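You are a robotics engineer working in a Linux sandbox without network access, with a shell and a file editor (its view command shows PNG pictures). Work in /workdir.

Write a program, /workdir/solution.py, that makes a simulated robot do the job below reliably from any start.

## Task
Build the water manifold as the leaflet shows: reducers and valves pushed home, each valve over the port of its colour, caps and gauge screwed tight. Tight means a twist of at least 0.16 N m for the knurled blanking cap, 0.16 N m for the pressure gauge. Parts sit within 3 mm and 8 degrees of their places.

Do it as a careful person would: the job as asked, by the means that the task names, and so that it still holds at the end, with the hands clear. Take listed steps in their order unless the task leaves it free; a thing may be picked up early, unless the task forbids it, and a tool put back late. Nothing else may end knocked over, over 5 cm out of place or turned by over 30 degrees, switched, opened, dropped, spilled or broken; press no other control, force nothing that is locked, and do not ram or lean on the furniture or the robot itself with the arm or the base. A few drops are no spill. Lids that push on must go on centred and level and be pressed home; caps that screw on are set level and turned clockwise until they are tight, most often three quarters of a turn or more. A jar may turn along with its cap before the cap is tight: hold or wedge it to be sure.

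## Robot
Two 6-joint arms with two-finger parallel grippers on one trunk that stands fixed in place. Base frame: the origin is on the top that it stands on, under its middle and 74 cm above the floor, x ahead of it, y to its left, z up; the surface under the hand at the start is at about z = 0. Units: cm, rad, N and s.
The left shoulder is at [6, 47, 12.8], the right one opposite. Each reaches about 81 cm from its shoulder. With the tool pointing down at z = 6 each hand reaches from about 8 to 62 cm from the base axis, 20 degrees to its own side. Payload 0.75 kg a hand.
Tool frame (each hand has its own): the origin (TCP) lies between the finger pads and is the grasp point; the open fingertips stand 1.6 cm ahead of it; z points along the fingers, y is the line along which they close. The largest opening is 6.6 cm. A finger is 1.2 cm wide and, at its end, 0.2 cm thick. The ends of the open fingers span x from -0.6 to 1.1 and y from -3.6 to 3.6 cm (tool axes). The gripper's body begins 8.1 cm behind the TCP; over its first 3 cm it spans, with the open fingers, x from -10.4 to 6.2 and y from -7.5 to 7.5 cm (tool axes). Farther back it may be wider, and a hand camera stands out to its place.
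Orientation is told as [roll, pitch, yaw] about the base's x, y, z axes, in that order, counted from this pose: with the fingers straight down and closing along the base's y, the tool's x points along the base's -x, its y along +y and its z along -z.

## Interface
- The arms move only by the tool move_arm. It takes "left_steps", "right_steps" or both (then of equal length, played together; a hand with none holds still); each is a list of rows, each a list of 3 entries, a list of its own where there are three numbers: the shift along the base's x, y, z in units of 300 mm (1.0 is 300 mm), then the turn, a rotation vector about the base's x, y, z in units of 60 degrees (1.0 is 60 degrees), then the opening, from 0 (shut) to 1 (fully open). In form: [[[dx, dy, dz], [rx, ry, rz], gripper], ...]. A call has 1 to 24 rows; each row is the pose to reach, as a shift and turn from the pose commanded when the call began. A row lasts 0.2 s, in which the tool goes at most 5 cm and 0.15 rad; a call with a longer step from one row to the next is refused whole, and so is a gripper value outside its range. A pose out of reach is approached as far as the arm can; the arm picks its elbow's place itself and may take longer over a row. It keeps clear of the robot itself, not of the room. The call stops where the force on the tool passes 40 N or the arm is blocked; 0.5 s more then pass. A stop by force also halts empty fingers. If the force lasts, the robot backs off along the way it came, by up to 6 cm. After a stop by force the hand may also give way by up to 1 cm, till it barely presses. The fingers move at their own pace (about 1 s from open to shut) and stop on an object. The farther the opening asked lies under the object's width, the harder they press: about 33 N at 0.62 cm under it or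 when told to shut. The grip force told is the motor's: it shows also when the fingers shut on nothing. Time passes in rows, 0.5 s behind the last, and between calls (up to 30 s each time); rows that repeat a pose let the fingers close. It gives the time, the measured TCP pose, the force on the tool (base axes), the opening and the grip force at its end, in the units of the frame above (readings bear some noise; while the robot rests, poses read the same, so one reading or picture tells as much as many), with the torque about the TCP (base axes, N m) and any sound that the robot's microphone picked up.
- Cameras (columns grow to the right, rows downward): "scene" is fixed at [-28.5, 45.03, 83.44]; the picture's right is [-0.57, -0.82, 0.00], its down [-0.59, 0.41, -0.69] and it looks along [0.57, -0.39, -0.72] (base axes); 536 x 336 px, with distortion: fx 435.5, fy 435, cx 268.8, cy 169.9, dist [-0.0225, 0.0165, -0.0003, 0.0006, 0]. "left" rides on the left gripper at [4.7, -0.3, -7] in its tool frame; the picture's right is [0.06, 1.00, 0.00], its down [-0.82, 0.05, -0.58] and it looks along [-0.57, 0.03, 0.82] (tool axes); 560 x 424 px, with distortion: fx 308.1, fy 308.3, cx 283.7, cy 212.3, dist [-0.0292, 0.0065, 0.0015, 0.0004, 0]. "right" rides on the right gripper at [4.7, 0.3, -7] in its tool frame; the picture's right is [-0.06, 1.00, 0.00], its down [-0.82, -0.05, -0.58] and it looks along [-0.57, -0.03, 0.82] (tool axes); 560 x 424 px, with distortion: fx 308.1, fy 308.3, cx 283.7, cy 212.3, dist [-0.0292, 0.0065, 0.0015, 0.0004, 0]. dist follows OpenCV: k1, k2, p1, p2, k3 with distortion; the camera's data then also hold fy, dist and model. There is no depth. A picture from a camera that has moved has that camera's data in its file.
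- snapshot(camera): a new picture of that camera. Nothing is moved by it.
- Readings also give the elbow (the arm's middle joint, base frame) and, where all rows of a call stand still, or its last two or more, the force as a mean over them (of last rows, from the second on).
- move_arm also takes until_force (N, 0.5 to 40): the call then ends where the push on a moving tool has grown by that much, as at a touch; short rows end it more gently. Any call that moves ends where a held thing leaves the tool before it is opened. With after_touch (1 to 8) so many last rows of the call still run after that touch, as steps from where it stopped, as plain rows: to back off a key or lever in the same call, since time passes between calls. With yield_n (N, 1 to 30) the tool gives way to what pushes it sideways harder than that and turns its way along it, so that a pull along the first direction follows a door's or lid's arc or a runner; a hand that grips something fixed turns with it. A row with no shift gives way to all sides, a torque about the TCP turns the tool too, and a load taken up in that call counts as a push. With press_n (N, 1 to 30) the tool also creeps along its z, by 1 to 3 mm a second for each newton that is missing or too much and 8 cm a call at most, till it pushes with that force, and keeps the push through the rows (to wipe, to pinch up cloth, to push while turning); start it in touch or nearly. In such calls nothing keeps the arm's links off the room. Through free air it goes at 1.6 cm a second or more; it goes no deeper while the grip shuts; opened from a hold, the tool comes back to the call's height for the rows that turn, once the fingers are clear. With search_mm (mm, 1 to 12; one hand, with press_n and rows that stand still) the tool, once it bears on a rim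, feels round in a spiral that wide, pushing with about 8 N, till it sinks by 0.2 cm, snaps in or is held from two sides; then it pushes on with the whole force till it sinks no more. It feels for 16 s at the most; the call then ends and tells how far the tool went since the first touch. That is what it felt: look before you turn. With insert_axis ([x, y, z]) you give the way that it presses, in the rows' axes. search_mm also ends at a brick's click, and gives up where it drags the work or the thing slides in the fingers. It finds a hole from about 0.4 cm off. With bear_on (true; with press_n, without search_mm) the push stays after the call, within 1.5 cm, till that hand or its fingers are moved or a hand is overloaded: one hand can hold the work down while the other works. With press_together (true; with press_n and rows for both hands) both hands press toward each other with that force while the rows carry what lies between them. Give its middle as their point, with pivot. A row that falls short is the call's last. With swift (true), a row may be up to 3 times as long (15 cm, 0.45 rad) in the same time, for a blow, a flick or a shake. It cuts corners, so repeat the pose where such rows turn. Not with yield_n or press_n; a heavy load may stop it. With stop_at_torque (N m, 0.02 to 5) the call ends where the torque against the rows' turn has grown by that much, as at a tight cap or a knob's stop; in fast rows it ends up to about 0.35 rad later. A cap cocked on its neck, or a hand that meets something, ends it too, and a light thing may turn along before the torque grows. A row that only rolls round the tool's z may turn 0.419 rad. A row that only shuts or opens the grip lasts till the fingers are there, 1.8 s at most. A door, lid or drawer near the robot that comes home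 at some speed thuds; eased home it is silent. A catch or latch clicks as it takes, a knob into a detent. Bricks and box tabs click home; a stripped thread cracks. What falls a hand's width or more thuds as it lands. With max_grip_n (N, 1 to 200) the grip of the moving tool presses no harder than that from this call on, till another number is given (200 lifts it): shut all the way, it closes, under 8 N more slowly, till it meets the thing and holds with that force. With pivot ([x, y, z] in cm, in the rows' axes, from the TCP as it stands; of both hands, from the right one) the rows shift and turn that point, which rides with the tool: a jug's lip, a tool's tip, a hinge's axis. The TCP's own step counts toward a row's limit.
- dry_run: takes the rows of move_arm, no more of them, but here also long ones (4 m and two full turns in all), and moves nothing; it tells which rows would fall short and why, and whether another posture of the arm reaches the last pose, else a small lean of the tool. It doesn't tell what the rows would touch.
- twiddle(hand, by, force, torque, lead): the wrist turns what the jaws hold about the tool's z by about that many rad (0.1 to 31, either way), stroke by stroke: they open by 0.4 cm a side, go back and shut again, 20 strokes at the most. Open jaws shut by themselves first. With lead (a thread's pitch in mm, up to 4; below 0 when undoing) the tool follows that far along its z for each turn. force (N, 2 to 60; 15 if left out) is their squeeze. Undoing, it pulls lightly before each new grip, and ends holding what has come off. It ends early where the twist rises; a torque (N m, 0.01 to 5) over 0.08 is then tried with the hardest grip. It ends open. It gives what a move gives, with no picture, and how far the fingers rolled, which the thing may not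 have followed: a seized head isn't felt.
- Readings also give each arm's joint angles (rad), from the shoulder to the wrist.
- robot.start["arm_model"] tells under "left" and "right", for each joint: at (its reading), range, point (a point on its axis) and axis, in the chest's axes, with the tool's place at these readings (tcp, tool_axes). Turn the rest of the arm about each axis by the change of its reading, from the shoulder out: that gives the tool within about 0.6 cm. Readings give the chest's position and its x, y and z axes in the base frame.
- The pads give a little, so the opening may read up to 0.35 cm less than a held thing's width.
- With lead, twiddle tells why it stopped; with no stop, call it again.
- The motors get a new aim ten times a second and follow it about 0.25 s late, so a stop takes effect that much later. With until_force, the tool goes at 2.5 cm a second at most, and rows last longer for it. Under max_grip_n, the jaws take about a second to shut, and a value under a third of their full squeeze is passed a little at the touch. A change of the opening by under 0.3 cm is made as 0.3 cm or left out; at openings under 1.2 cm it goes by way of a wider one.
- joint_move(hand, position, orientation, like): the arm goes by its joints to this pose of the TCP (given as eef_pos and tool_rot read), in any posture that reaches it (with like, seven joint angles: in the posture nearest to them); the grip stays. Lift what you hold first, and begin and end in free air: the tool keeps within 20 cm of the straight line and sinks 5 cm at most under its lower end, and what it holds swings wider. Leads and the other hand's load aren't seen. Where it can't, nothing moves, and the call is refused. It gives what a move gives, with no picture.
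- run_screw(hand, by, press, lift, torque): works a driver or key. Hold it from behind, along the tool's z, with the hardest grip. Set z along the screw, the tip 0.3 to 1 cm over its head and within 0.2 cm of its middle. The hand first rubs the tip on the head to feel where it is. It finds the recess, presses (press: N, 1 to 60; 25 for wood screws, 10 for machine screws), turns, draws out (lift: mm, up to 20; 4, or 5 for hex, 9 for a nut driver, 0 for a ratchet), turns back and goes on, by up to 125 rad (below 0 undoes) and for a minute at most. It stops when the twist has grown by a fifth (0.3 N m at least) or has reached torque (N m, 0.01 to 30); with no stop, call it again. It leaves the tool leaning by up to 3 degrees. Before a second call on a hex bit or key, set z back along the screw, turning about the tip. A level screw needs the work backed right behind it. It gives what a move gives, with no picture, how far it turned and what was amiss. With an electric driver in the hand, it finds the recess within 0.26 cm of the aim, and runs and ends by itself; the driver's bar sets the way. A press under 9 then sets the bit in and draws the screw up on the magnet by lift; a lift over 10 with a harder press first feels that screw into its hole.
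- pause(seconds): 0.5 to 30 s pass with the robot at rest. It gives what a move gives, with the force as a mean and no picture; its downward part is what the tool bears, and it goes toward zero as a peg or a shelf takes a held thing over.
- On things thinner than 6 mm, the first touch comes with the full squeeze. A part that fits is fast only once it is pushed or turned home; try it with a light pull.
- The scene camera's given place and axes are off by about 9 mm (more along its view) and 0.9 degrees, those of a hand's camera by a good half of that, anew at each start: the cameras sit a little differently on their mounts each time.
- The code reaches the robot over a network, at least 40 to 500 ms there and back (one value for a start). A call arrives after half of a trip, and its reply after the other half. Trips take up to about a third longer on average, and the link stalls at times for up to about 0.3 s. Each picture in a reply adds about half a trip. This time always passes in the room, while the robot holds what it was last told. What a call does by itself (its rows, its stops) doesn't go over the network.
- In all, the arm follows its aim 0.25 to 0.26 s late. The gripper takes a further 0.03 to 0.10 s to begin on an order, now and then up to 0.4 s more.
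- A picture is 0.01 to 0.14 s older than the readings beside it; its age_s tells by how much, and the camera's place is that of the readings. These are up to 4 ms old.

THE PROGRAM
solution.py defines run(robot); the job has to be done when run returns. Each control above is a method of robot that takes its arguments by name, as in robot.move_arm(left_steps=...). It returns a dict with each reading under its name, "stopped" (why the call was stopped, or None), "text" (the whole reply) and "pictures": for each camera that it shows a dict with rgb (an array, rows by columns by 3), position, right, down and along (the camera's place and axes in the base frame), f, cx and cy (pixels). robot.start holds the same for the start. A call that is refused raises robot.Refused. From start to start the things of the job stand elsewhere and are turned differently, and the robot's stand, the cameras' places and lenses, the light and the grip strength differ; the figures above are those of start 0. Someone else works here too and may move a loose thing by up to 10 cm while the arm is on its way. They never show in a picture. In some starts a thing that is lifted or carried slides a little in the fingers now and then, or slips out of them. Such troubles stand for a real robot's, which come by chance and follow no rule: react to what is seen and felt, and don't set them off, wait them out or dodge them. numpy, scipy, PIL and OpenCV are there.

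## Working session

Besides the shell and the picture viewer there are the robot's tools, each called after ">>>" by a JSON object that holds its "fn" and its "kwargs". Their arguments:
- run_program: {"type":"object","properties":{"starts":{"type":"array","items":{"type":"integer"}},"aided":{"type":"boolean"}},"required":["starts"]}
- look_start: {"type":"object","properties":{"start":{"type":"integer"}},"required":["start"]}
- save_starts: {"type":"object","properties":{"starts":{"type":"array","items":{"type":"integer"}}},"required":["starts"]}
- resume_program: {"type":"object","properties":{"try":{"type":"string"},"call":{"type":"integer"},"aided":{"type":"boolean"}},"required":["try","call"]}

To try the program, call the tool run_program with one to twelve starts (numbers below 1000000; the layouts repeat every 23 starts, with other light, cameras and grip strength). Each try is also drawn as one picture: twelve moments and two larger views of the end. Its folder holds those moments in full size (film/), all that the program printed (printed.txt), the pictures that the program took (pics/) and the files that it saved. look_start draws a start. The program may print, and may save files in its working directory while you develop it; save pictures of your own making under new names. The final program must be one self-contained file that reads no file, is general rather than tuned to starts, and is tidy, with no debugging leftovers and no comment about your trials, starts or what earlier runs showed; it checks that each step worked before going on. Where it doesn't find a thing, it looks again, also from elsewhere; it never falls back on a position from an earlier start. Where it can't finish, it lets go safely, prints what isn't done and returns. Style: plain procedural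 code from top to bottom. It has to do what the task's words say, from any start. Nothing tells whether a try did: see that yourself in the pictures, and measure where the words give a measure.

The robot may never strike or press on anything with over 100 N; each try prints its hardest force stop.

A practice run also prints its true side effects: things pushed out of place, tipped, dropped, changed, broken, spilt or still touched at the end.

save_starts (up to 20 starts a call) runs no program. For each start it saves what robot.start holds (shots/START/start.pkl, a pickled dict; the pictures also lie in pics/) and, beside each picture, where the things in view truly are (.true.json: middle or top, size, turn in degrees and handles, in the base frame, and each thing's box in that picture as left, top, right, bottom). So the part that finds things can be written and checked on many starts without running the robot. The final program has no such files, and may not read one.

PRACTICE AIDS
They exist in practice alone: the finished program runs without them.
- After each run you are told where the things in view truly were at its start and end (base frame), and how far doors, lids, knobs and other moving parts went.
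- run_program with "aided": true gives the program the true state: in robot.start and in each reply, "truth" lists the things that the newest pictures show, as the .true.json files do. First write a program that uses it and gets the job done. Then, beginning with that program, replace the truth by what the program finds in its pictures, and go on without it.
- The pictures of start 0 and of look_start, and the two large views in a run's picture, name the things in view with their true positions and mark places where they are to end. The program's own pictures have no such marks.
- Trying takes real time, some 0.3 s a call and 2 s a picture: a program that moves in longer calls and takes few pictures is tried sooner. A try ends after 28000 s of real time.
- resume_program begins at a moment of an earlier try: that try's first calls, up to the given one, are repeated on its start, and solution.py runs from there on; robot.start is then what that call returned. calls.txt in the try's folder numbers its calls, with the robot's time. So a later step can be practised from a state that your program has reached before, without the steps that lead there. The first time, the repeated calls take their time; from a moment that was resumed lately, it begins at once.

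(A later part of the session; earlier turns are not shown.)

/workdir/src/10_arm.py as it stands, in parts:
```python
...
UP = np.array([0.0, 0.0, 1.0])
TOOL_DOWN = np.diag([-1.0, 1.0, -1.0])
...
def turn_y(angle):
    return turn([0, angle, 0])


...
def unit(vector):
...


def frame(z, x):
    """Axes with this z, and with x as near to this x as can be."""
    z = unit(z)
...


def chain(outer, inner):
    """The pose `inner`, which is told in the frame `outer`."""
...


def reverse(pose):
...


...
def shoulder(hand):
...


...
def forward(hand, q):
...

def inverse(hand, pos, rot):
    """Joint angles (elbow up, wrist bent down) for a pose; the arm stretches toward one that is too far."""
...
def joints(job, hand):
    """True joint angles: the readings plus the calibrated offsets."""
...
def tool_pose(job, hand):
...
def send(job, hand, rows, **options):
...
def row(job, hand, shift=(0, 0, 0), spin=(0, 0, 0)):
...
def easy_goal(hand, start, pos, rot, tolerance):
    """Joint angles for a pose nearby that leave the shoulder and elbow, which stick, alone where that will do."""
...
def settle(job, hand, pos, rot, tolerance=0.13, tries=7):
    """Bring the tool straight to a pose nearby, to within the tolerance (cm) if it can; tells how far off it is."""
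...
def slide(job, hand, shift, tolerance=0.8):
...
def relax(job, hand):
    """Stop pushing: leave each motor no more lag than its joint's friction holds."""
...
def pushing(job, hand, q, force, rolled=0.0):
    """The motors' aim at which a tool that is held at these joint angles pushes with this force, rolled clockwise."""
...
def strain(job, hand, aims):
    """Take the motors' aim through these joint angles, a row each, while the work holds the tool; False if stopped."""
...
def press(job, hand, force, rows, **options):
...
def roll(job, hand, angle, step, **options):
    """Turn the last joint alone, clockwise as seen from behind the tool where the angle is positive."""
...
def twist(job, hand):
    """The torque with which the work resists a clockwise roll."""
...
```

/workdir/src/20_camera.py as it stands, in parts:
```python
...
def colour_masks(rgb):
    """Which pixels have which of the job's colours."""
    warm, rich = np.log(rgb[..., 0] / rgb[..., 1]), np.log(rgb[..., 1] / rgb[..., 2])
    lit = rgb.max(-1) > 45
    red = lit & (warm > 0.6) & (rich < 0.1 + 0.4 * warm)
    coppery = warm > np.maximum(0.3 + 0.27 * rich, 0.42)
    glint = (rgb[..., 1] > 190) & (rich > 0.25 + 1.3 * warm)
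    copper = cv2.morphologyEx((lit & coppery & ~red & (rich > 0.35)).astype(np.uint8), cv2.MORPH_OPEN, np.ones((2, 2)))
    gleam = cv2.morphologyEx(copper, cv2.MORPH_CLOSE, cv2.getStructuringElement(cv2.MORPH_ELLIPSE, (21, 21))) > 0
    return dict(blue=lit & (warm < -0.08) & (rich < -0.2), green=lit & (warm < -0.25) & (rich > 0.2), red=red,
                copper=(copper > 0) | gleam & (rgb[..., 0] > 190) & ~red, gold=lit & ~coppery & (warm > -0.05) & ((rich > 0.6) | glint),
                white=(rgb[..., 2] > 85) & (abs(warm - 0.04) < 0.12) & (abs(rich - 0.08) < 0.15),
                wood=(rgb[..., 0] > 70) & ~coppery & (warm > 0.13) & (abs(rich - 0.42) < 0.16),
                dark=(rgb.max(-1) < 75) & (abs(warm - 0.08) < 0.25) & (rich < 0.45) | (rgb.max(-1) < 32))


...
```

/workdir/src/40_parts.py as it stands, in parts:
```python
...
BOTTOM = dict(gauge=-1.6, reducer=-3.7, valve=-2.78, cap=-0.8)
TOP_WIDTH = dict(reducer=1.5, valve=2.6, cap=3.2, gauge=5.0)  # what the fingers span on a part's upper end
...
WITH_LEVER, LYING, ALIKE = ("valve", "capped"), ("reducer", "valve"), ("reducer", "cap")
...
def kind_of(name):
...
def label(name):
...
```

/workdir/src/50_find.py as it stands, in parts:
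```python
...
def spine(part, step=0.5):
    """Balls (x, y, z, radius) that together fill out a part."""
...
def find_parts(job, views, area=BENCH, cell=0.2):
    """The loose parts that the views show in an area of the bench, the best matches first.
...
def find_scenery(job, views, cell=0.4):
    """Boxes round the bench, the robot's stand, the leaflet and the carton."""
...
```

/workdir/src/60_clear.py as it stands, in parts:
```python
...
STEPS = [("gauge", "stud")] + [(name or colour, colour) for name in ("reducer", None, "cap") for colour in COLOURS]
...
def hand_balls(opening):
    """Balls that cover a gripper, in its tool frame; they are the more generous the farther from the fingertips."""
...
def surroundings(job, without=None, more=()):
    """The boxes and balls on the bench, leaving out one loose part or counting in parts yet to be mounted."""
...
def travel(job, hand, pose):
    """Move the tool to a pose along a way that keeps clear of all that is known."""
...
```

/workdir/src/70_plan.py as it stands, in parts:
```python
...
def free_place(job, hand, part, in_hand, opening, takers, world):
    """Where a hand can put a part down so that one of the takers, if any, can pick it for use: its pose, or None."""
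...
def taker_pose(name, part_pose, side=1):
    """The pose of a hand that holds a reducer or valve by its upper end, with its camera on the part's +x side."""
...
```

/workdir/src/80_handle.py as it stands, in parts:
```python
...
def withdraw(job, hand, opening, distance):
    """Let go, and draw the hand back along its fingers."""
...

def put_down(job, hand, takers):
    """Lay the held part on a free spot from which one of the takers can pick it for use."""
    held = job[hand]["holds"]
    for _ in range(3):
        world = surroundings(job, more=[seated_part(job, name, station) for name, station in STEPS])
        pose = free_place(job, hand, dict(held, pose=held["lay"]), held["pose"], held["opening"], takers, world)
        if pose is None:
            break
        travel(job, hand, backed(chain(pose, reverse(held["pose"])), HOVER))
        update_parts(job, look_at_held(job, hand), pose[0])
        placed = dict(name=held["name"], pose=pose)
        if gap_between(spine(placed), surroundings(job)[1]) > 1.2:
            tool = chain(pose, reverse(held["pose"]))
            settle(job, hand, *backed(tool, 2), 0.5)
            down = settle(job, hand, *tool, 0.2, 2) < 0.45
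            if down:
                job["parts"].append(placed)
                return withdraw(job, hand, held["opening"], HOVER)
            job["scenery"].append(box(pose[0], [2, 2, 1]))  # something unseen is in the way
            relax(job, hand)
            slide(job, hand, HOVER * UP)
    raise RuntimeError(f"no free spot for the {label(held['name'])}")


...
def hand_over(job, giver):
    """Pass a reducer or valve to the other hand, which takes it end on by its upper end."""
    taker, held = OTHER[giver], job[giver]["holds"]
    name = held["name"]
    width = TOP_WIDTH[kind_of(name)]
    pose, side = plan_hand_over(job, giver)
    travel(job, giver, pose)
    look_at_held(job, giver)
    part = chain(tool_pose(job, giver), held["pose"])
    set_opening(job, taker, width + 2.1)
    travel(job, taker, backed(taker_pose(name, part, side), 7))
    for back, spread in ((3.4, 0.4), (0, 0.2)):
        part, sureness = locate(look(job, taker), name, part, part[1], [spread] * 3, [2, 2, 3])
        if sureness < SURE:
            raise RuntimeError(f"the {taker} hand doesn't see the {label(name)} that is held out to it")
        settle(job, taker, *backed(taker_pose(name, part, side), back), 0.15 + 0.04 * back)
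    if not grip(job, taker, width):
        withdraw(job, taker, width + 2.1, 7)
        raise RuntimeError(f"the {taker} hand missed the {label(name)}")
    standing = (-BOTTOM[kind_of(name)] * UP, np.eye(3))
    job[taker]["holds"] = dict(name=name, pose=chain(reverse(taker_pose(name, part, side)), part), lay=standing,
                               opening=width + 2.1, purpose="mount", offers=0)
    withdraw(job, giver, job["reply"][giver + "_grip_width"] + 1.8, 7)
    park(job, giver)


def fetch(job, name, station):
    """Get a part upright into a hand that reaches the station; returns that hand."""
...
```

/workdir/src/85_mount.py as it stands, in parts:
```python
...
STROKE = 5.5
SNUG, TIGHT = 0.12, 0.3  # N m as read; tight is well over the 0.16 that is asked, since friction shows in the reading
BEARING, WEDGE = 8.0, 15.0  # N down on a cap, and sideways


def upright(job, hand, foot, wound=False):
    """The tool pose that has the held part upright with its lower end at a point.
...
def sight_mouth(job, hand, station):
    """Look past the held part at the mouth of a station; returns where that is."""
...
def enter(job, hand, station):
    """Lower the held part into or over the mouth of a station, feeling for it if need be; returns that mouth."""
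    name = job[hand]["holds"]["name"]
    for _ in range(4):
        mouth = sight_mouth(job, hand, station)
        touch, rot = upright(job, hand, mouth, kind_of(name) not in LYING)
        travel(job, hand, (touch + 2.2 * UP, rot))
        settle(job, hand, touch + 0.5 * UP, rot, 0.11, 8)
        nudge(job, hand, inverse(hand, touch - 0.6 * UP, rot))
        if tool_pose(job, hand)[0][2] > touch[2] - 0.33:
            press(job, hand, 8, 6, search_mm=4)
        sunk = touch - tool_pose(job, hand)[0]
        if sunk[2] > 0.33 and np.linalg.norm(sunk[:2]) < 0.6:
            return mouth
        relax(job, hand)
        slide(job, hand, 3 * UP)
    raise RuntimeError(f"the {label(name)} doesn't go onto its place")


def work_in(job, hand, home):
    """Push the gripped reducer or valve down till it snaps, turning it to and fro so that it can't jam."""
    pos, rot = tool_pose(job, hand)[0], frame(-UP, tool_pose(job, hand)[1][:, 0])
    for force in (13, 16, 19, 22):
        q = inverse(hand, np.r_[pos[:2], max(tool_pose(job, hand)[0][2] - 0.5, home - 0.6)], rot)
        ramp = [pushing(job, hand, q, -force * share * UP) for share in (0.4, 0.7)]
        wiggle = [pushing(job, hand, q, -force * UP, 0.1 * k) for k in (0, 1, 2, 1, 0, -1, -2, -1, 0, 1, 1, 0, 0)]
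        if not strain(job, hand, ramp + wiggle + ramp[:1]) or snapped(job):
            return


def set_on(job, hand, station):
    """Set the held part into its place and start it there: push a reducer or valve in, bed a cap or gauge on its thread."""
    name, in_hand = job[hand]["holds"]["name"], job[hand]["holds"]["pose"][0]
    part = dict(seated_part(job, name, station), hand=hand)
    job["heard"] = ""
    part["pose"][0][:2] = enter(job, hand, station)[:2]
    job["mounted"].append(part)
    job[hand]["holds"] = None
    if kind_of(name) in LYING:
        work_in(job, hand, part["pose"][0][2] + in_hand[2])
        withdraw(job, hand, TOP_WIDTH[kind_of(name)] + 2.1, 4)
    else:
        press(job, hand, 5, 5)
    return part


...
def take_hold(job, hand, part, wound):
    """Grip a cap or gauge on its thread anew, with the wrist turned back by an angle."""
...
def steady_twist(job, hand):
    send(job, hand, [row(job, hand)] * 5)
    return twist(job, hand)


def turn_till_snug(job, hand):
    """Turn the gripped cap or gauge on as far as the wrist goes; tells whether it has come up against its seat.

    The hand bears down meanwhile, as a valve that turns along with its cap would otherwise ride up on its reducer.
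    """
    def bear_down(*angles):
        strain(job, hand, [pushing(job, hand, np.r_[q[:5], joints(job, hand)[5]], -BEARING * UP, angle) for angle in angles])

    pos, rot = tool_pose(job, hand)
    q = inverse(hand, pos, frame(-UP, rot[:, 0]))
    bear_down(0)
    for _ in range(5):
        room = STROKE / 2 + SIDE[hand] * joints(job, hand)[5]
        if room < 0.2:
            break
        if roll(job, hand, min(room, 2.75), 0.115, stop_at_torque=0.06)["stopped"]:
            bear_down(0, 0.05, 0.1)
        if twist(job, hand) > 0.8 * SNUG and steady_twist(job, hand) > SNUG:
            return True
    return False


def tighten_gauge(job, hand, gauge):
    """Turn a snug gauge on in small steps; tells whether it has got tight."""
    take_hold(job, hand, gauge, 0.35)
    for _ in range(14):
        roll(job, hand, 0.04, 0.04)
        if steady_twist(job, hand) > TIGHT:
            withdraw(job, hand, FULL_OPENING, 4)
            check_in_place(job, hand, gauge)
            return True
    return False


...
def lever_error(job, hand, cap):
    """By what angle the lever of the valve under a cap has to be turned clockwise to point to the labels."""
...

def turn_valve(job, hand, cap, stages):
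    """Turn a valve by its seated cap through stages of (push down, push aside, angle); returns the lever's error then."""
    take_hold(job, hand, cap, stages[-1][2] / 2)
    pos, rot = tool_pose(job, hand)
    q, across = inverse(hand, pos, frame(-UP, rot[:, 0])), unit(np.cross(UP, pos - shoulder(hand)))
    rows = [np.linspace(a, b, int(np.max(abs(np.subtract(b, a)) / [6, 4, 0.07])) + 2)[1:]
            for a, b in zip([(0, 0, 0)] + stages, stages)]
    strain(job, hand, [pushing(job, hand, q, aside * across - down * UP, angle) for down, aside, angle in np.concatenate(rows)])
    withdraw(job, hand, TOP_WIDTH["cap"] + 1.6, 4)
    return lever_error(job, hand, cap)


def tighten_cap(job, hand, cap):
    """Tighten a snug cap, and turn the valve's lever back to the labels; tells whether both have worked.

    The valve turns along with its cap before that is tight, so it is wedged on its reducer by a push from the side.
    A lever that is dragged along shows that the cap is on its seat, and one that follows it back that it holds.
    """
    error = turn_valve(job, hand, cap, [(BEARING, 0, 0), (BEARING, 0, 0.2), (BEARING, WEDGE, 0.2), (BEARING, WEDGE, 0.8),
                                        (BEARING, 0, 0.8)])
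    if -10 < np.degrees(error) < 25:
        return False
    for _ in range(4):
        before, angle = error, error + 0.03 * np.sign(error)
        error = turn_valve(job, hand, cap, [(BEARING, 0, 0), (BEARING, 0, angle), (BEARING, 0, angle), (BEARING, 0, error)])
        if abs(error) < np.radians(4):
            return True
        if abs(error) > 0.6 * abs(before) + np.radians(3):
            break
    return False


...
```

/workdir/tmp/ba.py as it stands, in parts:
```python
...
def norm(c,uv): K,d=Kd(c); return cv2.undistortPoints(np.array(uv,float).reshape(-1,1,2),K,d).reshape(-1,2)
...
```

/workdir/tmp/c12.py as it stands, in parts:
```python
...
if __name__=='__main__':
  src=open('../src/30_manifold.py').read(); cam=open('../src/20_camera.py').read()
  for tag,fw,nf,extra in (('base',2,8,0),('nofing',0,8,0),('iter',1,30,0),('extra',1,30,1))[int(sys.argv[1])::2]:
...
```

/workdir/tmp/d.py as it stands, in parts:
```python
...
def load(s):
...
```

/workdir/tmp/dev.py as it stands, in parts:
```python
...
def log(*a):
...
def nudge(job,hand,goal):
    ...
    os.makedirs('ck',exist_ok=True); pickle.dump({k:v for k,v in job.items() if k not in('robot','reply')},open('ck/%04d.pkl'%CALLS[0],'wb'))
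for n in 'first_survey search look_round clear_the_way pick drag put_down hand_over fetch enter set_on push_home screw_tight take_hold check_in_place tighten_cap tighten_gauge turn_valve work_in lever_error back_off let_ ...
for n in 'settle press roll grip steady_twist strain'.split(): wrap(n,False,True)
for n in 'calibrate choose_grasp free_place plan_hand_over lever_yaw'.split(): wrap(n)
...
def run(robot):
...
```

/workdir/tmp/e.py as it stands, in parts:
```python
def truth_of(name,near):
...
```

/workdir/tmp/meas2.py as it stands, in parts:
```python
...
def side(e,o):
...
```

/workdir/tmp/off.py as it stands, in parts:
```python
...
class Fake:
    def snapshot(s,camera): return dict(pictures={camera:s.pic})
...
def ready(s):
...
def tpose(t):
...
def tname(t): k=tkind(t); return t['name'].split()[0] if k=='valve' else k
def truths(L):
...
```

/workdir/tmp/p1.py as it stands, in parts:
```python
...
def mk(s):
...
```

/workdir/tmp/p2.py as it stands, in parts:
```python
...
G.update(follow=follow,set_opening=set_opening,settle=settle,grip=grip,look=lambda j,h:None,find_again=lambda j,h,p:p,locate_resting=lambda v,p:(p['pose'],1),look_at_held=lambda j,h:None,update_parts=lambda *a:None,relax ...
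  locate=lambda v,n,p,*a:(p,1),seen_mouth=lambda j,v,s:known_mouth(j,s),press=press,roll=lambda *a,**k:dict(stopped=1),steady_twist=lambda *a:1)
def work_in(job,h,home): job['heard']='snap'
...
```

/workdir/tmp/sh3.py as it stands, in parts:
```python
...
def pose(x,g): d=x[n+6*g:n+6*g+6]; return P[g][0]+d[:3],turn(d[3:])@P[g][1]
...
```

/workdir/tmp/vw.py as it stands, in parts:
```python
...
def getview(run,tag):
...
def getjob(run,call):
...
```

```bash
cd /workdir/tmp && grep -h "stock" ../runs/041_start8/out.txt ../runs/041_start18/out.txt ../runs/041_start13/out.txt | sed -E 's/ +/ /g' | cut -c1-260; python c9.py 041_start8 934 968 "[20.6,-15.7,1.6]"; cp a.png a1.png; python c9.py 041_start19 350 387 "[11.6,0.6,2]" > /dev/null; python -c "
import cv2,numpy as np
a,b=cv2.imread('a1.png'),cv2.imread('a.png'); cv2.imwrite('a.png',np.vstack([a,b]))"
```

```text
 36 64.2 stock [27.55 9.12 0. ] 14 gre(11,-6)0.90 red(39,48)0.89 blu(40,2)0.87 red(17,4)0.85 gau(47,-7)0.80 yel(39,-12)0.80 cap(35,42)0.79 red(42,40)0.79 red(6,11)0.74 red(39,20)0.74 cap(30,36)0.72 cap(20,-16)0.60
 69 163.6 stock [27.5 9.13 0. ] 14 gre(11,-6)0.89 red(39,48)0.88 blu(40,2)0.86 red(17,4)0.85 yel(39,-12)0.81 gau(46,-7)0.80 red(42,40)0.79 cap(35,42)0.79 red(6,11)0.74 red(39,20)0.74 cap(30,36)0.72 cap(20,-16)0.60
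 968 1977.8 stock [27.5 9.13 0. ] 14 
1002 2042.0 stock [27.5 9.13 0. ] 14 cap(22,-35)0.75
 36 75.2 stock [28.3 8.59 -0.02] 14 gre(12,-8)0.95 blu(12,-17)0.94 red(20,-28)0.89 red(13,23)0.85 cap(40,30)0.80 gau(41,-34)0.78 red(41,10)0.77 cap(32,-22)0.75 red(40,18)0.73 cap(19,7)0.73 cap(20,-4)0.70 red(39,23)0.70 yel(45,-19)0.61
 68 184.7 stock [28.45 8.76 -0.01] 14 gre(12,-8)0.94 red(20,-28)0.93 blu(12,-17)0.92 red(13,23)0.85 cap(40,30)0.80 gau(42,-34)0.79 red(41,10)0.77 red(40,18)0.75 cap(32,-22)0.74 cap(19,7)0.73 cap(20,-4)0.71 red(39,23)0.69 yel(45,-19)0.65
 418 987.8 stock [28.45 8.76 -0.01] 14 blu(12,-17)0.92 red(21,-28)0.91 gre(12,-8)0.88 red(48,25)0.81 cap(40,30)0.78 cap(32,-22)0.74 cap(19,7)0.71 cap(20,-4)0.70 yel(45,-19)0.67
 36 73.5 stock [28.67 8.65 -0.01] 14 cap(47,42)0.83 blu(45,-11)0.83 gre(14,-7)0.83 red(52,-22)0.81 cap(47,35)0.80 gau(6,-17)0.76 cap(38,19)0.75 red(9,14)0.74 red(7,31)0.73 cap(36,-20)0.70 yel(42,1)0.68 red(36,52)0.62 red(45,50)0.57
 68 183.2 stock [28.66 8.63 -0.01] 14 gre(14,-7)0.83 blu(45,-11)0.82 red(52,-22)0.81 cap(47,35)0.78 gau(5,-17)0.76 cap(38,19)0.75 red(9,14)0.75 cap(47,41)0.74 red(7,31)0.73 cap(36,-20)0.71 yel(42,1)0.68 red(36,52)0.61 red(45,50)0.58
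 638 1410.3 stock [28.66 8.63 -0.01] 14 cap(47,41)0.84 cap(47,35)0.82 cap(36,-20)0.73 cap(39,17)0.72
 857 1916.9 stock [28.66 8.63 -0.01] 14 cap(47,42)0.79 cap(36,-20)0.77
 997 2237.9 stock [28.66 8.63 -0.01] 14 cap(36,-20)0.74
0939l [35. 33. 30.] ['dark'] wood [169.5 133.5  89.5]
0941l [183. 144.  96.] ['wood'] wood [169.5 133.5  90.5]
0943l [169. 131.  86.] ['wood'] wood [169.5 133.5  89.5]
0945l [172. 135.  90.] ['wood'] wood [169.5 133.5  89.5]
0947l [167. 131.  88.] ['wood'] wood [169.5 133.5  89.5]
0956r [45. 37. 28.] ['dark'] wood [169.5 133.5  90.5]
0958r [178. 142.  96.] ['wood'] wood [169.5 133.5  89.5]
0960r [163. 127.  84.] ['wood'] wood [169.5 133.5  90.5]
0962r [174. 138.  93.] ['wood'] wood [170.5 134.5  90.5]
0964r [169. 134.  90.] ['wood'] wood [170.5 134.5  90.5]
0966r [168. 133.  89.] ['wood'] wood [169.5 134.5  90.5]
```

View /workdir/tmp/a.png

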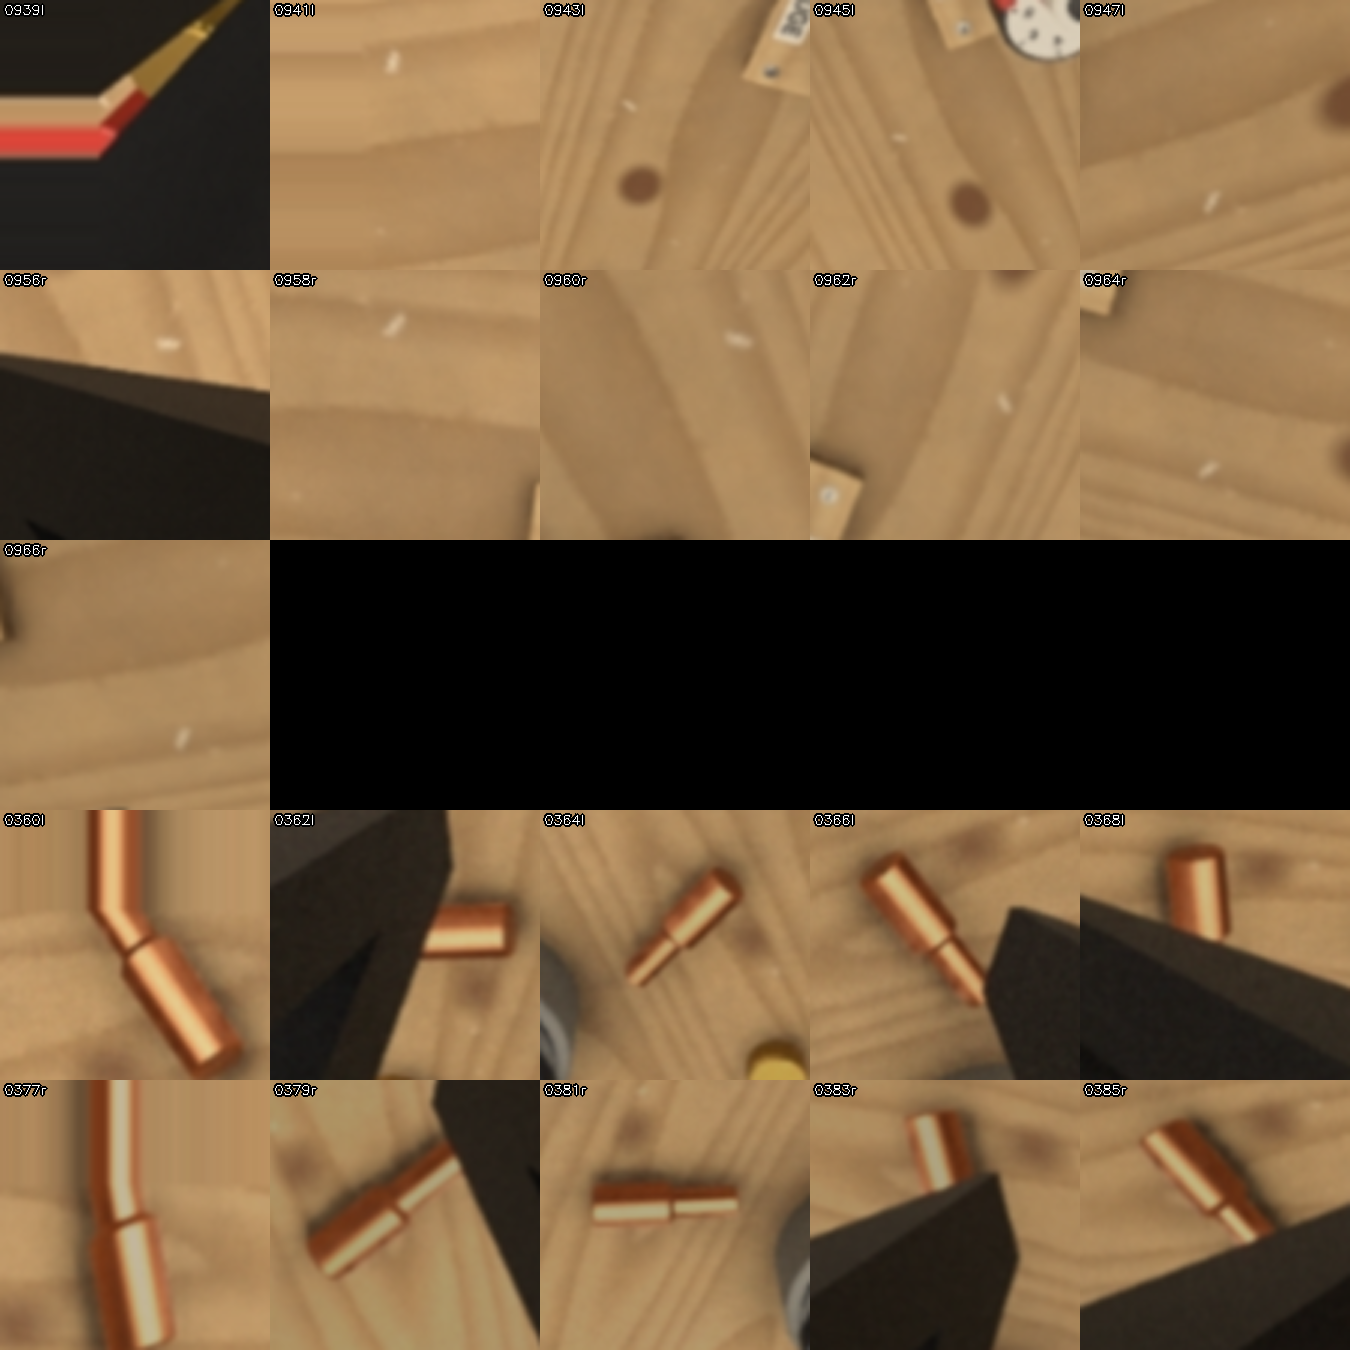

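```bash
cd /workdir/tmp && python c9.py 041_start8 934 1002 "[21.9,-35.6,1.6]"
```

```text
0943l [101.  73.  32.] ['gold'] wood [169.5 133.5  89.5]
0954r [226. 204. 160.] [] wood [169.5 133.5  89.5]
0958r [219. 196. 110.] ['gold'] wood [169.5 133.5  89.5]
0964r [39. 34. 29.] ['dark'] wood [170.5 134.5  90.5]
0966r [211. 199. 152.] [] wood [169.5 134.5  90.5]
0977l [106.  75.  33.] ['gold'] wood [169.5 133.5  89.5]
0988r [230. 215. 134.] ['gold'] wood [169.5 133.5  89.5]
0996r [222. 210. 138.] ['gold'] wood [170.5 134.5  90.5]
0998r [218. 197. 113.] ['gold'] wood [170.5 134.5  90.5]
1000r [214. 196. 114.] ['gold'] wood [170.5 134.5  90.5]
```

View /workdir/tmp/a.png

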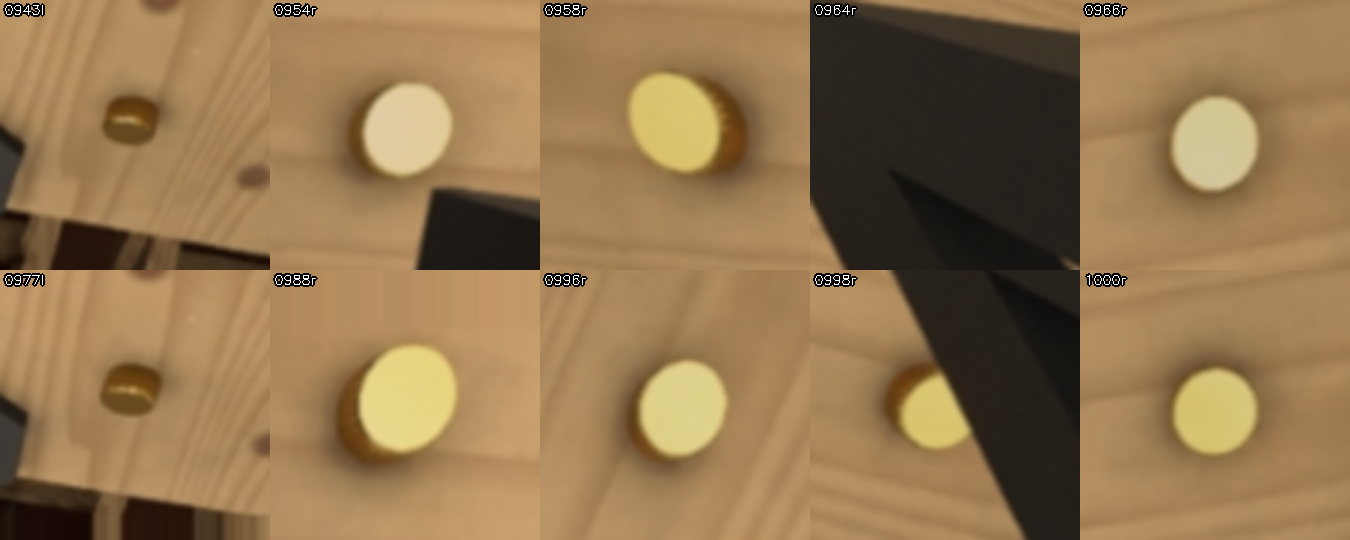

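```bash
cd /workdir/tmp && cat d.py; python - <<'E'
import pickle
print(list(pickle.load(open('cal.pkl','rb')).keys()))
E
cat > s6.py <<'E'
from vw import *
import off,vw
G=off.__dict__
def variant(k):
  def colour_masks(rgb):
    m=OLD(rgb)
    if k:
        warm, rich = np.log(rgb[..., 0] / rgb[..., 1]), np.log(rgb[..., 1] / rgb[..., 2])
        m['gold']=m['gold']|((rgb[...,1]>150)&(abs(warm-.04)<.09)&(rich>.23))
        red=m['red']; lit=rgb.max(-1)>45; coppery = warm > np.maximum(0.3 + 0.27 * rich, 0.42)
        copper = cv2.morphologyEx((lit & coppery & ~red & (rich > 0.35)).astype(np.uint8), cv2.MORPH_OPEN, np.ones((2, 2)))
        gleam = cv2.morphologyEx(copper, cv2.MORPH_CLOSE, cv2.getStructuringElement(cv2.MORPH_ELLIPSE, (21, 21))) > 0
        m['copper']=(copper>0)|gleam&(rgb[...,0]>min(190,.9*rgb[...,0].max()))&~red
    return m
  return colour_masks
OLD=colour_masks
for run,a,b in[('041_start19',350,387),('041_start19',925,961),('041_start8',934,968),('041_start8',969,1002),('041_start18',384,418),('041_start13',604,638),('041_start13',823,857)]:
    V=[getview(run,f[-8:-4]) for f in sorted(glob.glob(f'/workdir/runs/{run}/views/*.pkl')) if a<=int(f[-8:-4])<=b]; job=getjob(run,b)
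    for k in(0,1):
        for v in V: v['masks']=variant(k)(v['rgb'])
        print(run[4:],k,len(V),' '.join('%s(%.0f,%.0f)%.2f'%(p['name'][:3],*p['pose'][0][:2],p['score']) for p in find_parts(job,V)))
for s in pickle.load(open('cal.pkl','rb')):
    L,job,V=ready(s); job['refuted']=[]; T=truths(L); o=[]
    for k in(0,1):
        for v in V: v['masks']=variant(k)(v['rgb'])
        job['scenery']=find_scenery(job,V); P=find_parts(job,V)
        good=[p for p in P if any(tname(t)==p['name'] and np.linalg.norm(tpose(t)[0]-p['pose'][0])<3 for t in T)]
        o.append('%d/%d mincap %.2f minred %.2f minyel %.2f false %s'%(len(good),len(T),*[min([p['score'] for p in good if p['name']==n],default=0) for n in('cap','reducer','yellow')],[(p['name'][:3],round(float(p['score']),2)) for p in P if not any(p is g for g in good)]))
    print(s,' || '.join(o))
E
timeout 570 python s6.py
```

```text
import pickle,cv2,numpy as np,sys
np.set_printoptions(suppress=True,linewidth=200,precision=2)
def load(s):
    L=pickle.load(open(f'/workdir/runs/022_start{s}/rec.pkl','rb'))
    for e in L: e['pic']['rgb']=cv2.imdecode(e['pic']['rgb'],1)
    return L
STARTS=[1,3,5,11,15,18,21]
[1, 3, 5, 11, 15, 18, 21]
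start19 0 15 blu(39,-47)0.96 gre(16,-27)0.94 yel(44,-8)0.78 red(45,-18)0.76 cap(43,-39)0.75 cap(17,15)0.65 cap(46,18)0.65 red(12,1)0.56
start19 1 15 blu(39,-47)0.96 gre(16,-27)0.94 cap(17,15)0.80 yel(44,-8)0.79 red(45,-18)0.76 cap(43,-39)0.75 cap(46,18)0.65 cap(13,-10)0.60 red(12,1)0.59
start19 0 15 
start19 1 15 cap(13,-10)0.67
start8 0 14 
start8 1 14 cap(22,-36)0.74
start8 0 14 cap(22,-35)0.74
start8 1 14 cap(22,-36)0.76
start18 0 14 blu(12,-17)0.92 red(21,-28)0.91 gre(12,-8)0.88 red(48,25)0.81 cap(40,30)0.78 cap(32,-22)0.74 cap(19,7)0.71 cap(20,-4)0.70 yel(45,-19)0.67
start18 1 14 blu(12,-17)0.92 red(21,-28)0.91 gre(12,-8)0.88 red(48,25)0.81 cap(40,30)0.78 cap(32,-22)0.74 cap(19,7)0.71 cap(20,-4)0.70 yel(45,-19)0.67
start13 0 14 cap(47,41)0.83 cap(47,35)0.82 cap(36,-20)0.73 cap(39,17)0.72
start13 1 14 cap(47,41)0.83 cap(47,35)0.82 cap(36,-20)0.74 cap(39,17)0.72
start13 0 14 cap(47,42)0.79 cap(36,-20)0.77
start13 1 14 cap(47,42)0.79 cap(36,-20)0.77
1 13/13 mincap 0.72 minred 0.77 minyel 0.83 false [] || 13/13 mincap 0.73 minred 0.77 minyel 0.83 false []
3 13/13 mincap 0.73 minred 0.79 minyel 0.91 false [] || 13/13 mincap 0.73 minred 0.79 minyel 0.91 false []
5 13/13 mincap 0.73 minred 0.72 minyel 0.95 false [] || 13/13 mincap 0.73 minred 0.72 minyel 0.95 false []
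11 13/13 mincap 0.70 minred 0.77 minyel 0.88 false [] || 13/13 mincap 0.71 minred 0.77 minyel 0.88 false []
15 13/13 mincap 0.68 minred 0.75 minyel 0.79 false [('red', 0.56)] || 13/13 mincap 0.68 minred 0.75 minyel 0.79 false [('red', 0.56)]
18 13/13 mincap 0.73 minred 0.76 minyel 0.76 false [('gau', 0.48)] || 13/13 mincap 0.73 minred 0.76 minyel 0.76 false [('gau', 0.48)]
21 13/13 mincap 0.69 minred 0.72 minyel 0.81 false [] || 13/13 mincap 0.69 minred 0.72 minyel 0.81 false []
```

```bash
cd /workdir && python - <<'E'
def edit(p,*pairs):
    s=open(p).read()
    for a,b in pairs:
        assert s.count(a)==1,(p,a)
        s=s.replace(a,b)
    open(p,'w').write(s)
edit('src/20_camera.py',
('''    glint = (rgb[..., 1] > 190) & (rich > 0.25 + 1.3 * warm)
''','''    glint = (rgb[..., 1] > 190) & (rich > 0.25 + 1.3 * warm) | (rgb[..., 1] > 150) & (warm < 0.13) & (rich > 0.23)
'''),
('''    return dict(blue=''','''    gleam &= (rgb[..., 0] > min(190, 0.9 * rgb[..., 0].max())) & ~red
    return dict(blue='''),
('''copper=(copper > 0) | gleam & (rgb[..., 0] > 190) & ~red, gold''','''copper=(copper > 0) | gleam, gold'''))
edit('src/80_handle.py',
('''def put_down(job, hand, takers):''','''def laying_pose(held):
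    """The held part on the bench: as it lay or, where the hand can't get so low, leaning so that it tips over."""
    def height(rot, balls):
        pos, axes = chain((np.zeros(3), rot), reverse(held["pose"]))
        return np.max(balls[:, 3] - balls[:, :3] @ axes[2] - pos[2])

    gripper, rest = hand_balls(held["opening"]), held["lay"][0][2]
    if height(held["lay"][1], gripper) < rest + 0.3:
        return held["lay"]
    rots = [TOOL_DOWN @ turn_y(pitch) @ held["pose"][1] for pitch in (0.7, -0.7, 0)]
    return min(((max(height(rot, np.r_[gripper, spine(held)]), rest) * UP, rot) for rot in rots), key=lambda pose: pose[0][2])


def put_down(job, hand, takers):'''),
('dict(held, pose=held["lay"])','dict(held, pose=laying_pose(held))'),
('''    standing = (-BOTTOM[kind_of(name)] * UP, np.eye(3))
    job[taker]["holds"] = dict(name=name, pose=chain(reverse(taker_pose(name, part, side)), part), lay=standing,
                               opening=width + 2.1, purpose="mount", offers=0)
''','''    job[taker]["holds"] = dict(held, pose=chain(reverse(taker_pose(name, part, side)), part), opening=width + 2.1,
                               purpose="mount", offers=0)
'''))
edit('src/85_mount.py',
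('''SNUG, TIGHT = 0.12, 0.3  # N m as read; tight is well over the 0.16 that is asked, since friction shows in the reading
BEARING, WEDGE = 8.0, 15.0  # N down on a cap, and sideways
''','''SNUG, TIGHT = 0.12, 0.24  # N m as read; tight is well over the 0.16 that is asked, since friction shows in the reading
BEARING = 8.0  # N down on a cap or gauge while it is turned
'''),
('''    """Lower the held part into or over the mouth of a station, feeling for it if need be; returns that mouth."""
    name = job[hand]["holds"]["name"]
    for _ in range(4):
        mouth = sight_mouth(job, hand, station)
        touch, rot = upright(job, hand, mouth, kind_of(name) not in LYING)
        travel(job, hand, (touch + 2.2 * UP, rot))
        settle(job, hand, touch + 0.5 * UP, rot, 0.11, 8)
        nudge(job, hand, inverse(hand, touch - 0.6 * UP, rot))
        if tool_pose(job, hand)[0][2] > touch[2] - 0.33:
            press(job, hand, 8, 6, search_mm=4)
        sunk = touch - tool_pose(job, hand)[0]
        if sunk[2] > 0.33 and np.linalg.norm(sunk[:2]) < 0.6:
            return mouth
        relax(job, hand)
        slide(job, hand, 3 * UP)
    raise RuntimeError(f"the {label(name)} doesn't go onto its place")
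''','''    """Lower the held part into or over the mouth of a station, trying round about if need be; returns that mouth.

    A part that sits askew in the fingers, or won't go, is put down to be picked anew.
    """
    held = job[hand]["holds"]
    for aside in 0.25 * np.array([[0, 0, 0], [0, 0, 0], [1, 0, 0], [0, 1, 0], [0, -1, 0], [-1, 0, 0]]):
        mouth = sight_mouth(job, hand, station)
        if held["pose"][1][2, 2] > -np.cos(np.radians(13)):
            break
        touch, rot = upright(job, hand, mouth + aside, kind_of(held["name"]) not in LYING)
        travel(job, hand, (touch + 2.2 * UP, rot))
        settle(job, hand, touch + 0.5 * UP, rot, 0.11, 8)
        for _ in range(4):
            nudge(job, hand, easy_goal(hand, joints(job, hand), touch - 0.6 * UP, rot, 0.11))
            sunk = touch - tool_pose(job, hand)[0]
            if sunk[2] > 0.36 and np.linalg.norm(sunk[:2]) < 0.6:
                return mouth
        relax(job, hand)
        slide(job, hand, 3 * UP)
    put_down(job, hand, [])
    raise RuntimeError(f"the {label(held['name'])} doesn't go onto its place")
'''),
('''    send(job, hand, [row(job, hand)] * 5)
    return twist(job, hand)
''','''    """The mean of several readings of the twist, which is noisy."""
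    readings = []
    for _ in range(5):
        send(job, hand, [row(job, hand)])
        readings.append(twist(job, hand))
    return np.mean(readings)
'''),
('''        roll(job, hand, 0.04, 0.04)
        if steady_twist(job, hand) > TIGHT:''','''        roll(job, hand, 0.04, 0.04)
        if twist(job, hand) > TIGHT and steady_twist(job, hand) > TIGHT + 0.04:'''),
('''def turn_valve(job, hand, cap, stages):
    """Turn a valve by its seated cap through stages of (push down, push aside, angle); returns the lever's error then."""
    take_hold(job, hand, cap, stages[-1][2] / 2)
    pos, rot = tool_pose(job, hand)
    q, across = inverse(hand, pos, frame(-UP, rot[:, 0])), unit(np.cross(UP, pos - shoulder(hand)))
    rows = [np.linspace(a, b, int(np.max(abs(np.subtract(b, a)) / [6, 4, 0.07])) + 2)[1:]
            for a, b in zip([(0, 0, 0)] + stages, stages)]
    strain(job, hand, [pushing(job, hand, q, aside * across - down * UP, angle) for down, aside, angle in np.concatenate(rows)])
    withdraw(job, hand, TOP_WIDTH["cap"] + 1.6, 4)
    return lever_error(job, hand, cap)
''','''def wring(job, hand, q, stages):
    """Take a hand that grips a cap at these joint angles through stages of (push down, push aside, turn)."""
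    across = unit(np.cross(UP, forward(hand, q)[0] - shoulder(hand)))
    rows = [np.linspace(a, b, int(np.max(abs(np.subtract(b, a)) / [6, 4, 0.07])) + 2)[1:] for a, b in zip(stages, stages[1:])]
    strain(job, hand, [pushing(job, hand, q, aside * across - down * UP, angle) for down, aside, angle in np.concatenate(rows)])


def wedge_and_twist(job, hand, cap):
    """Turn a snug cap on while a push from the side wedges its valve on the reducer; tells whether the twist got tight."""
    take_hold(job, hand, cap, 0.6)
    q, stages = upright_joints(job, hand), [(0, 0, 0), (BEARING, 0, 0), (BEARING, 0, 0.2)]
    for aside, angle in ((15, 0.8), (19, 1.05), (23, 1.3)):
        wring(job, hand, q, stages + [(BEARING, aside, stages[-1][2]), (BEARING, aside, angle)])
        stages, reached = [(BEARING, aside, angle)], steady_twist(job, hand)
        if not SNUG < reached < TIGHT:
            break
    wring(job, hand, q, stages + [(BEARING, 0, angle)])
    withdraw(job, hand, TOP_WIDTH["cap"] + 1.6, 4)
    return reached > TIGHT - 0.03


def turn_valve(job, hand, cap, angle):
    """Turn a valve clockwise by its tight cap."""
    take_hold(job, hand, cap, angle / 2)
    beyond = (BEARING, 0, angle + 0.03 * np.sign(angle))
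    wring(job, hand, upright_joints(job, hand), [(0, 0, 0), (BEARING, 0, 0), beyond, beyond, (BEARING, 0, angle)])
    withdraw(job, hand, TOP_WIDTH["cap"] + 1.6, 4)
'''),
('''    The valve turns along with its cap before that is tight, so it is wedged on its reducer by a push from the side.
    A lever that is dragged along shows that the cap is on its seat, and one that follows it back that it holds.
    """
    error = turn_valve(job, hand, cap, [(BEARING, 0, 0), (BEARING, 0, 0.2), (BEARING, WEDGE, 0.2), (BEARING, WEDGE, 0.8),
                                        (BEARING, 0, 0.8)])
    if -10 < np.degrees(error) < 25:
        return False
    for _ in range(4):
        before, angle = error, error + 0.03 * np.sign(error)
        error = turn_valve(job, hand, cap, [(BEARING, 0, 0), (BEARING, 0, angle), (BEARING, 0, angle), (BEARING, 0, error)])
        if abs(error) < np.radians(4):
            return True
        if abs(error) > 0.6 * abs(before) + np.radians(3):
            break
    return False
''','''    The valve turns along with its cap: a lever that is dragged shows that the cap is on its seat,
    and one that follows it back that it holds.
    """
    before = lever_error(job, hand, cap) if cap.get("dragged") else 0.0
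    return False
'''),
('''    pos, rot = tool_pose(job, hand)
    q = inverse(hand, pos, frame(-UP, rot[:, 0]))
    bear_down(0)
''','''    q = upright_joints(job, hand)
    bear_down(0)
'''),
('''def turn_till_snug(job, hand):''','''def upright_joints(job, hand):
    pos, rot = tool_pose(job, hand)
    return inverse(hand, pos, frame(-UP, rot[:, 0]))


def turn_till_snug(job, hand):'''))
edit('src/85_mount.py',('''    before = lever_error(job, hand, cap) if cap.get("dragged") else 0.0
    return False
''','''    if not wedge_and_twist(job, hand, cap):
        return False
    error = lever_error(job, hand, cap)
    if -10 < np.degrees(error) < 25:
        return False
    for _ in range(4):
        turn_valve(job, hand, cap, error)
        before, error = error, lever_error(job, hand, cap)
        if abs(error) < np.radians(4):
            return True
        if abs(error) > 0.6 * abs(before) + np.radians(3):
            break
    return False
'''))
E
sed -i 's/turn_valve work_in/turn_valve wedge_and_twist work_in/' tmp/dev.py; grep -n "press(" src/*.py; for s in 0 13 15 7; do echo $s; grep -E "> (tighten_cap|set_on)" runs/041_start$s/out.txt | awk '{printf "%s:%s ",$1,substr($4,1,3)}'; echo; done; grep -E "> set_on" runs/041_start1/out.txt | head -7 | tail -1; cat tmp/e2.py; ls tmp/r*.py
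```

```text
src/10_arm.py:264:def press(job, hand, force, rows, **options):
src/85_mount.py:124:        press(job, hand, 5, 5)
0
101:set 242:set 306:set 366:set 416:set 490:set 543:set 606:set 673:set 706:set 754:tig 816:set 862:tig 900:set 944:tig 989:set 1042:tig 
13
80:set 205:set 268:set 334:set 384:set 427:set 471:set 514:set 563:set 650:set 702:tig 741:set 786:tig 868:set 910:tig 1027:set 1086:tig 
15
100:set 212:set 263:set 333:set 389:set 430:set 472:set 542:set 586:set 629:set 672:tig 715:set 762:tig 809:set 848:tig 889:set 936:tig 
7
101:set 240:set 293:set 339:set 388:set 437:set 484:set 530:set 593:set 630:set 675:tig 717:set 759:tig 799:set 868:tig 908:set 956:tig 
 589 1161.4   > set_on left green
STEPS[:]=[('reducer','green'),('reducer','yellow'),('green','green'),('yellow','yellow'),('cap','yellow')]
tmp/refit.py
```

```bash
cd /workdir && python - <<'E'
def edit(p,*pairs):
    s=open(p).read()
    for a,b in pairs:
        assert s.count(a)==1,(p,a)
        s=s.replace(a,b)
    open(p,'w').write(s)
edit('src/10_arm.py',('''def press(job, hand, force, rows, **options):
    return send(job, hand, [row(job, hand)] * rows, press_n=force, **options)


''',''))
edit('src/85_mount.py',('''    else:
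        press(job, hand, 5, 5)
''',''),
('''    """Set the held part into its place and start it there: push a reducer or valve in, bed a cap or gauge on its thread."""''',
'''    """Set the held part onto its place; a reducer or valve is pushed in and let go, a cap or gauge stays in the hand."""'''),
('''    q, stages = upright_joints(job, hand), [(0, 0, 0), (BEARING, 0, 0), (BEARING, 0, 0.2)]
''','''    q, stages, reached = upright_joints(job, hand), [(0, 0, 0), (BEARING, 0, 0), (BEARING, 0, 0.2)], 0.0
'''),
('''        stages, reached = [(BEARING, aside, angle)], steady_twist(job, hand)
''','''        stages, reached = [(BEARING, aside, angle)], max(reached, steady_twist(job, hand))
'''))
edit('tmp/dev.py',("'settle press roll","'settle roll"))
E
cat > tmp/e3.py <<'E'
# provoke the put-down-and-pick-anew path once a run
_enter=enter; ONCE=[]
def enter(job,hand,station):
    name=job[hand]['holds']['name']; k=int(abs(job['robot'].start['left_eef_pos'][0])*100)%3
    if not ONCE and (name,station)==[('reducer','green'),('green','green'),('yellow','yellow')][k]:
        ONCE.append(1); sight_mouth(job,hand,station); put_down(job,hand,[]); log('TOPPLED',name,job['parts'][-1]['pose'][0],job['parts'][-1]['pose'][1][:,2]); raise RuntimeError('practice put-down')
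    return _enter(job,hand,station)
_ws=steady_twist
def steady_twist(job,hand):
    r=_ws(job,hand)
    if _insp.stack()[1].function=='wedge_and_twist':
        job['robot'].snapshot(camera=hand); p=tool_pose(job,hand)[0]; c=truth_of('blanking',p); v=truth_of('valve',p)
        log('PEAK %.3f'%r,hand,np.round(job['reply'][hand+'_contact_force']),*([v['yaw'],'rel',(c['yaw']-v['yaw']+180)%360-180] if c and v else []))
    return r
E
./mk.sh tmp/dev.py tmp/x.py tmp/e.py tmp/e3.py; cd tmp; cat > p8.py <<'E'
import sys; sys.argv=sys.argv[:1]
exec(open('p2.py').read().split('for s in map')[0])
G['steady_twist']=lambda *a:.3
job=mk(2); _e=G['enter']
for n,st in STEPS[:1]+STEPS[1:3]+STEPS[5:7]+STEPS[9:10]:
    h=fetch(job,n,st); held=job[h]['holds']; keep=held['pose']
    for tilt in(0,16,-16,58,-58):
        held['pose']=(keep[0],turn_y(np.radians(tilt))@keep[1]); p=laying_pose(held); t=chain(p,reverse(held['pose']))
        f=free_place(job,h,dict(held,pose=p),held['pose'],held['opening'],[],surroundings(job)); print(n,h,tilt,'z %.2f parttilt %.0f tooltilt %.0f tcpz %.1f'%(p[0][2],np.degrees(np.arccos(p[1][2,2])),np.degrees(np.arccos(-t[1][2,2])),t[0][2]),f and f[0])
    held['pose']=keep; part=set_on(job,h,st); (push_home if kind_of(n) in LYING else screw_tight)(job,h,part)
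E
python p8.py
```

```text
1985 solution.py
gauge right 0 z 1.60 parttilt 0 tooltilt 0 tcpz 3.0 [ 12.  -28.    1.6]
gauge right 16 z 1.60 parttilt 0 tooltilt 16 tcpz 2.9 [ 12.  -28.    1.6]
gauge right -16 z 1.60 parttilt 0 tooltilt 16 tcpz 2.9 [ 12.  -28.    1.6]
gauge right 58 z 1.60 parttilt 0 tooltilt 58 tcpz 2.3 [ 12.  -28.    1.6]
gauge right -58 z 1.60 parttilt 18 tooltilt 40 tcpz 2.7 [ 12.  -28.    1.6]Traceback (most recent call last):
  File "/workdir/tmp/p8.py", line 10, in <module>
    held['pose']=keep; part=set_on(job,h,st); (push_home if kind_of(n) in LYING else screw_tight)(job,h,part)
                                              ~~~~~~~~~~~~~~~~~~~~~~~~~~~~~~~~~~~~~~~~~~~~~~~~~~~^^^^^^^^^^^^
  File "/workdir/src/85_mount.py", line 328, in screw_tight
    if (turn_till_snug(job, hand) or stroke > 5) and tighten(job, hand, part):
                                                     ~~~~~~~^^^^^^^^^^^^^^^^^
  File "/workdir/src/85_mount.py", line 234, in tighten_gauge
    if twist(job, hand) > TIGHT and steady_twist(job, hand) > TIGHT + 0.04:
       ~~~~~^^^^^^^^^^^
  File "/workdir/src/10_arm.py", line 273, in twist
    return -float(np.dot(job["reply"][hand + "_moment"], tool_pose(job, hand)[1][:, 2]))
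                         ~~~~~~~~~~~~^^^^^^^^^^^^^^^^^^
KeyError: 'right_moment'
```

```bash
cd /workdir/tmp && sed -i 's/steady_twist=lambda \*a:1)/steady_twist=lambda *a:1,twist=lambda *a:1)/' p2.py && python p8.py | tail -25
```

```text
reducer left 16 z 2.87 parttilt 56 tooltilt 40 tcpz 4.7 [ 6.   26.    2.87]
reducer left -16 z 2.87 parttilt 56 tooltilt 40 tcpz 4.9 [ 6.   26.    2.87]
reducer left 58 z 1.25 parttilt 98 tooltilt 40 tcpz 3.1 [ 6.   26.    1.25]
reducer left -58 z 1.25 parttilt 98 tooltilt 40 tcpz 3.3 [ 6.   26.    1.25]
   moved reducer [39. 27.] [12. -8.] left ['right']
reducer left 0 z 3.52 parttilt 40 tooltilt 40 tcpz 5.5 [10.   28.    3.52]
reducer left 16 z 2.87 parttilt 56 tooltilt 40 tcpz 4.7 [ 6.   26.    2.87]
reducer left -16 z 2.87 parttilt 56 tooltilt 40 tcpz 4.9 [ 6.   26.    2.87]
reducer left 58 z 1.25 parttilt 98 tooltilt 40 tcpz 3.1 [ 6.   26.    1.25]
reducer left -58 z 1.25 parttilt 98 tooltilt 40 tcpz 3.3 [ 6.   26.    1.25]
blue left 0 z 2.99 parttilt 40 tooltilt 40 tcpz 5.0 [ 6.   26.    2.99]
blue left 16 z 2.55 parttilt 56 tooltilt 40 tcpz 4.5 [ 6.   26.    2.55]
blue left -16 z 2.92 parttilt 56 tooltilt 40 tcpz 5.1 [ 6.   26.    2.92]
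blue left 58 z 1.65 parttilt 98 tooltilt 40 tcpz 3.6 [ 6.   26.    1.65]
blue left -58 z 2.87 parttilt 98 tooltilt 40 tcpz 5.0 [ 6.   26.    2.87]
green left 0 z 2.99 parttilt 40 tooltilt 40 tcpz 5.0 [ 6.   26.    2.99]
green left 16 z 2.55 parttilt 56 tooltilt 40 tcpz 4.5 [ 6.   26.    2.55]
green left -16 z 2.92 parttilt 56 tooltilt 40 tcpz 5.1 [ 6.   26.    2.92]
green left 58 z 1.65 parttilt 98 tooltilt 40 tcpz 3.6 [ 6.   26.    1.65]
green left -58 z 2.87 parttilt 98 tooltilt 40 tcpz 5.0 [ 6.   26.    2.87]
cap left 0 z 0.80 parttilt 0 tooltilt 0 tcpz 2.3 [ 6.  26.   0.8]
cap left 16 z 0.80 parttilt 0 tooltilt 16 tcpz 2.3 [ 6.  26.   0.8]
cap left -16 z 0.80 parttilt 0 tooltilt 16 tcpz 2.3 [ 6.  26.   0.8]
cap left 58 z 0.80 parttilt 0 tooltilt 58 tcpz 1.6 [ 6.  26.   0.8]
cap left -58 z 1.17 parttilt 18 tooltilt 40 tcpz 2.4 [ 6.   26.    1.17]
```

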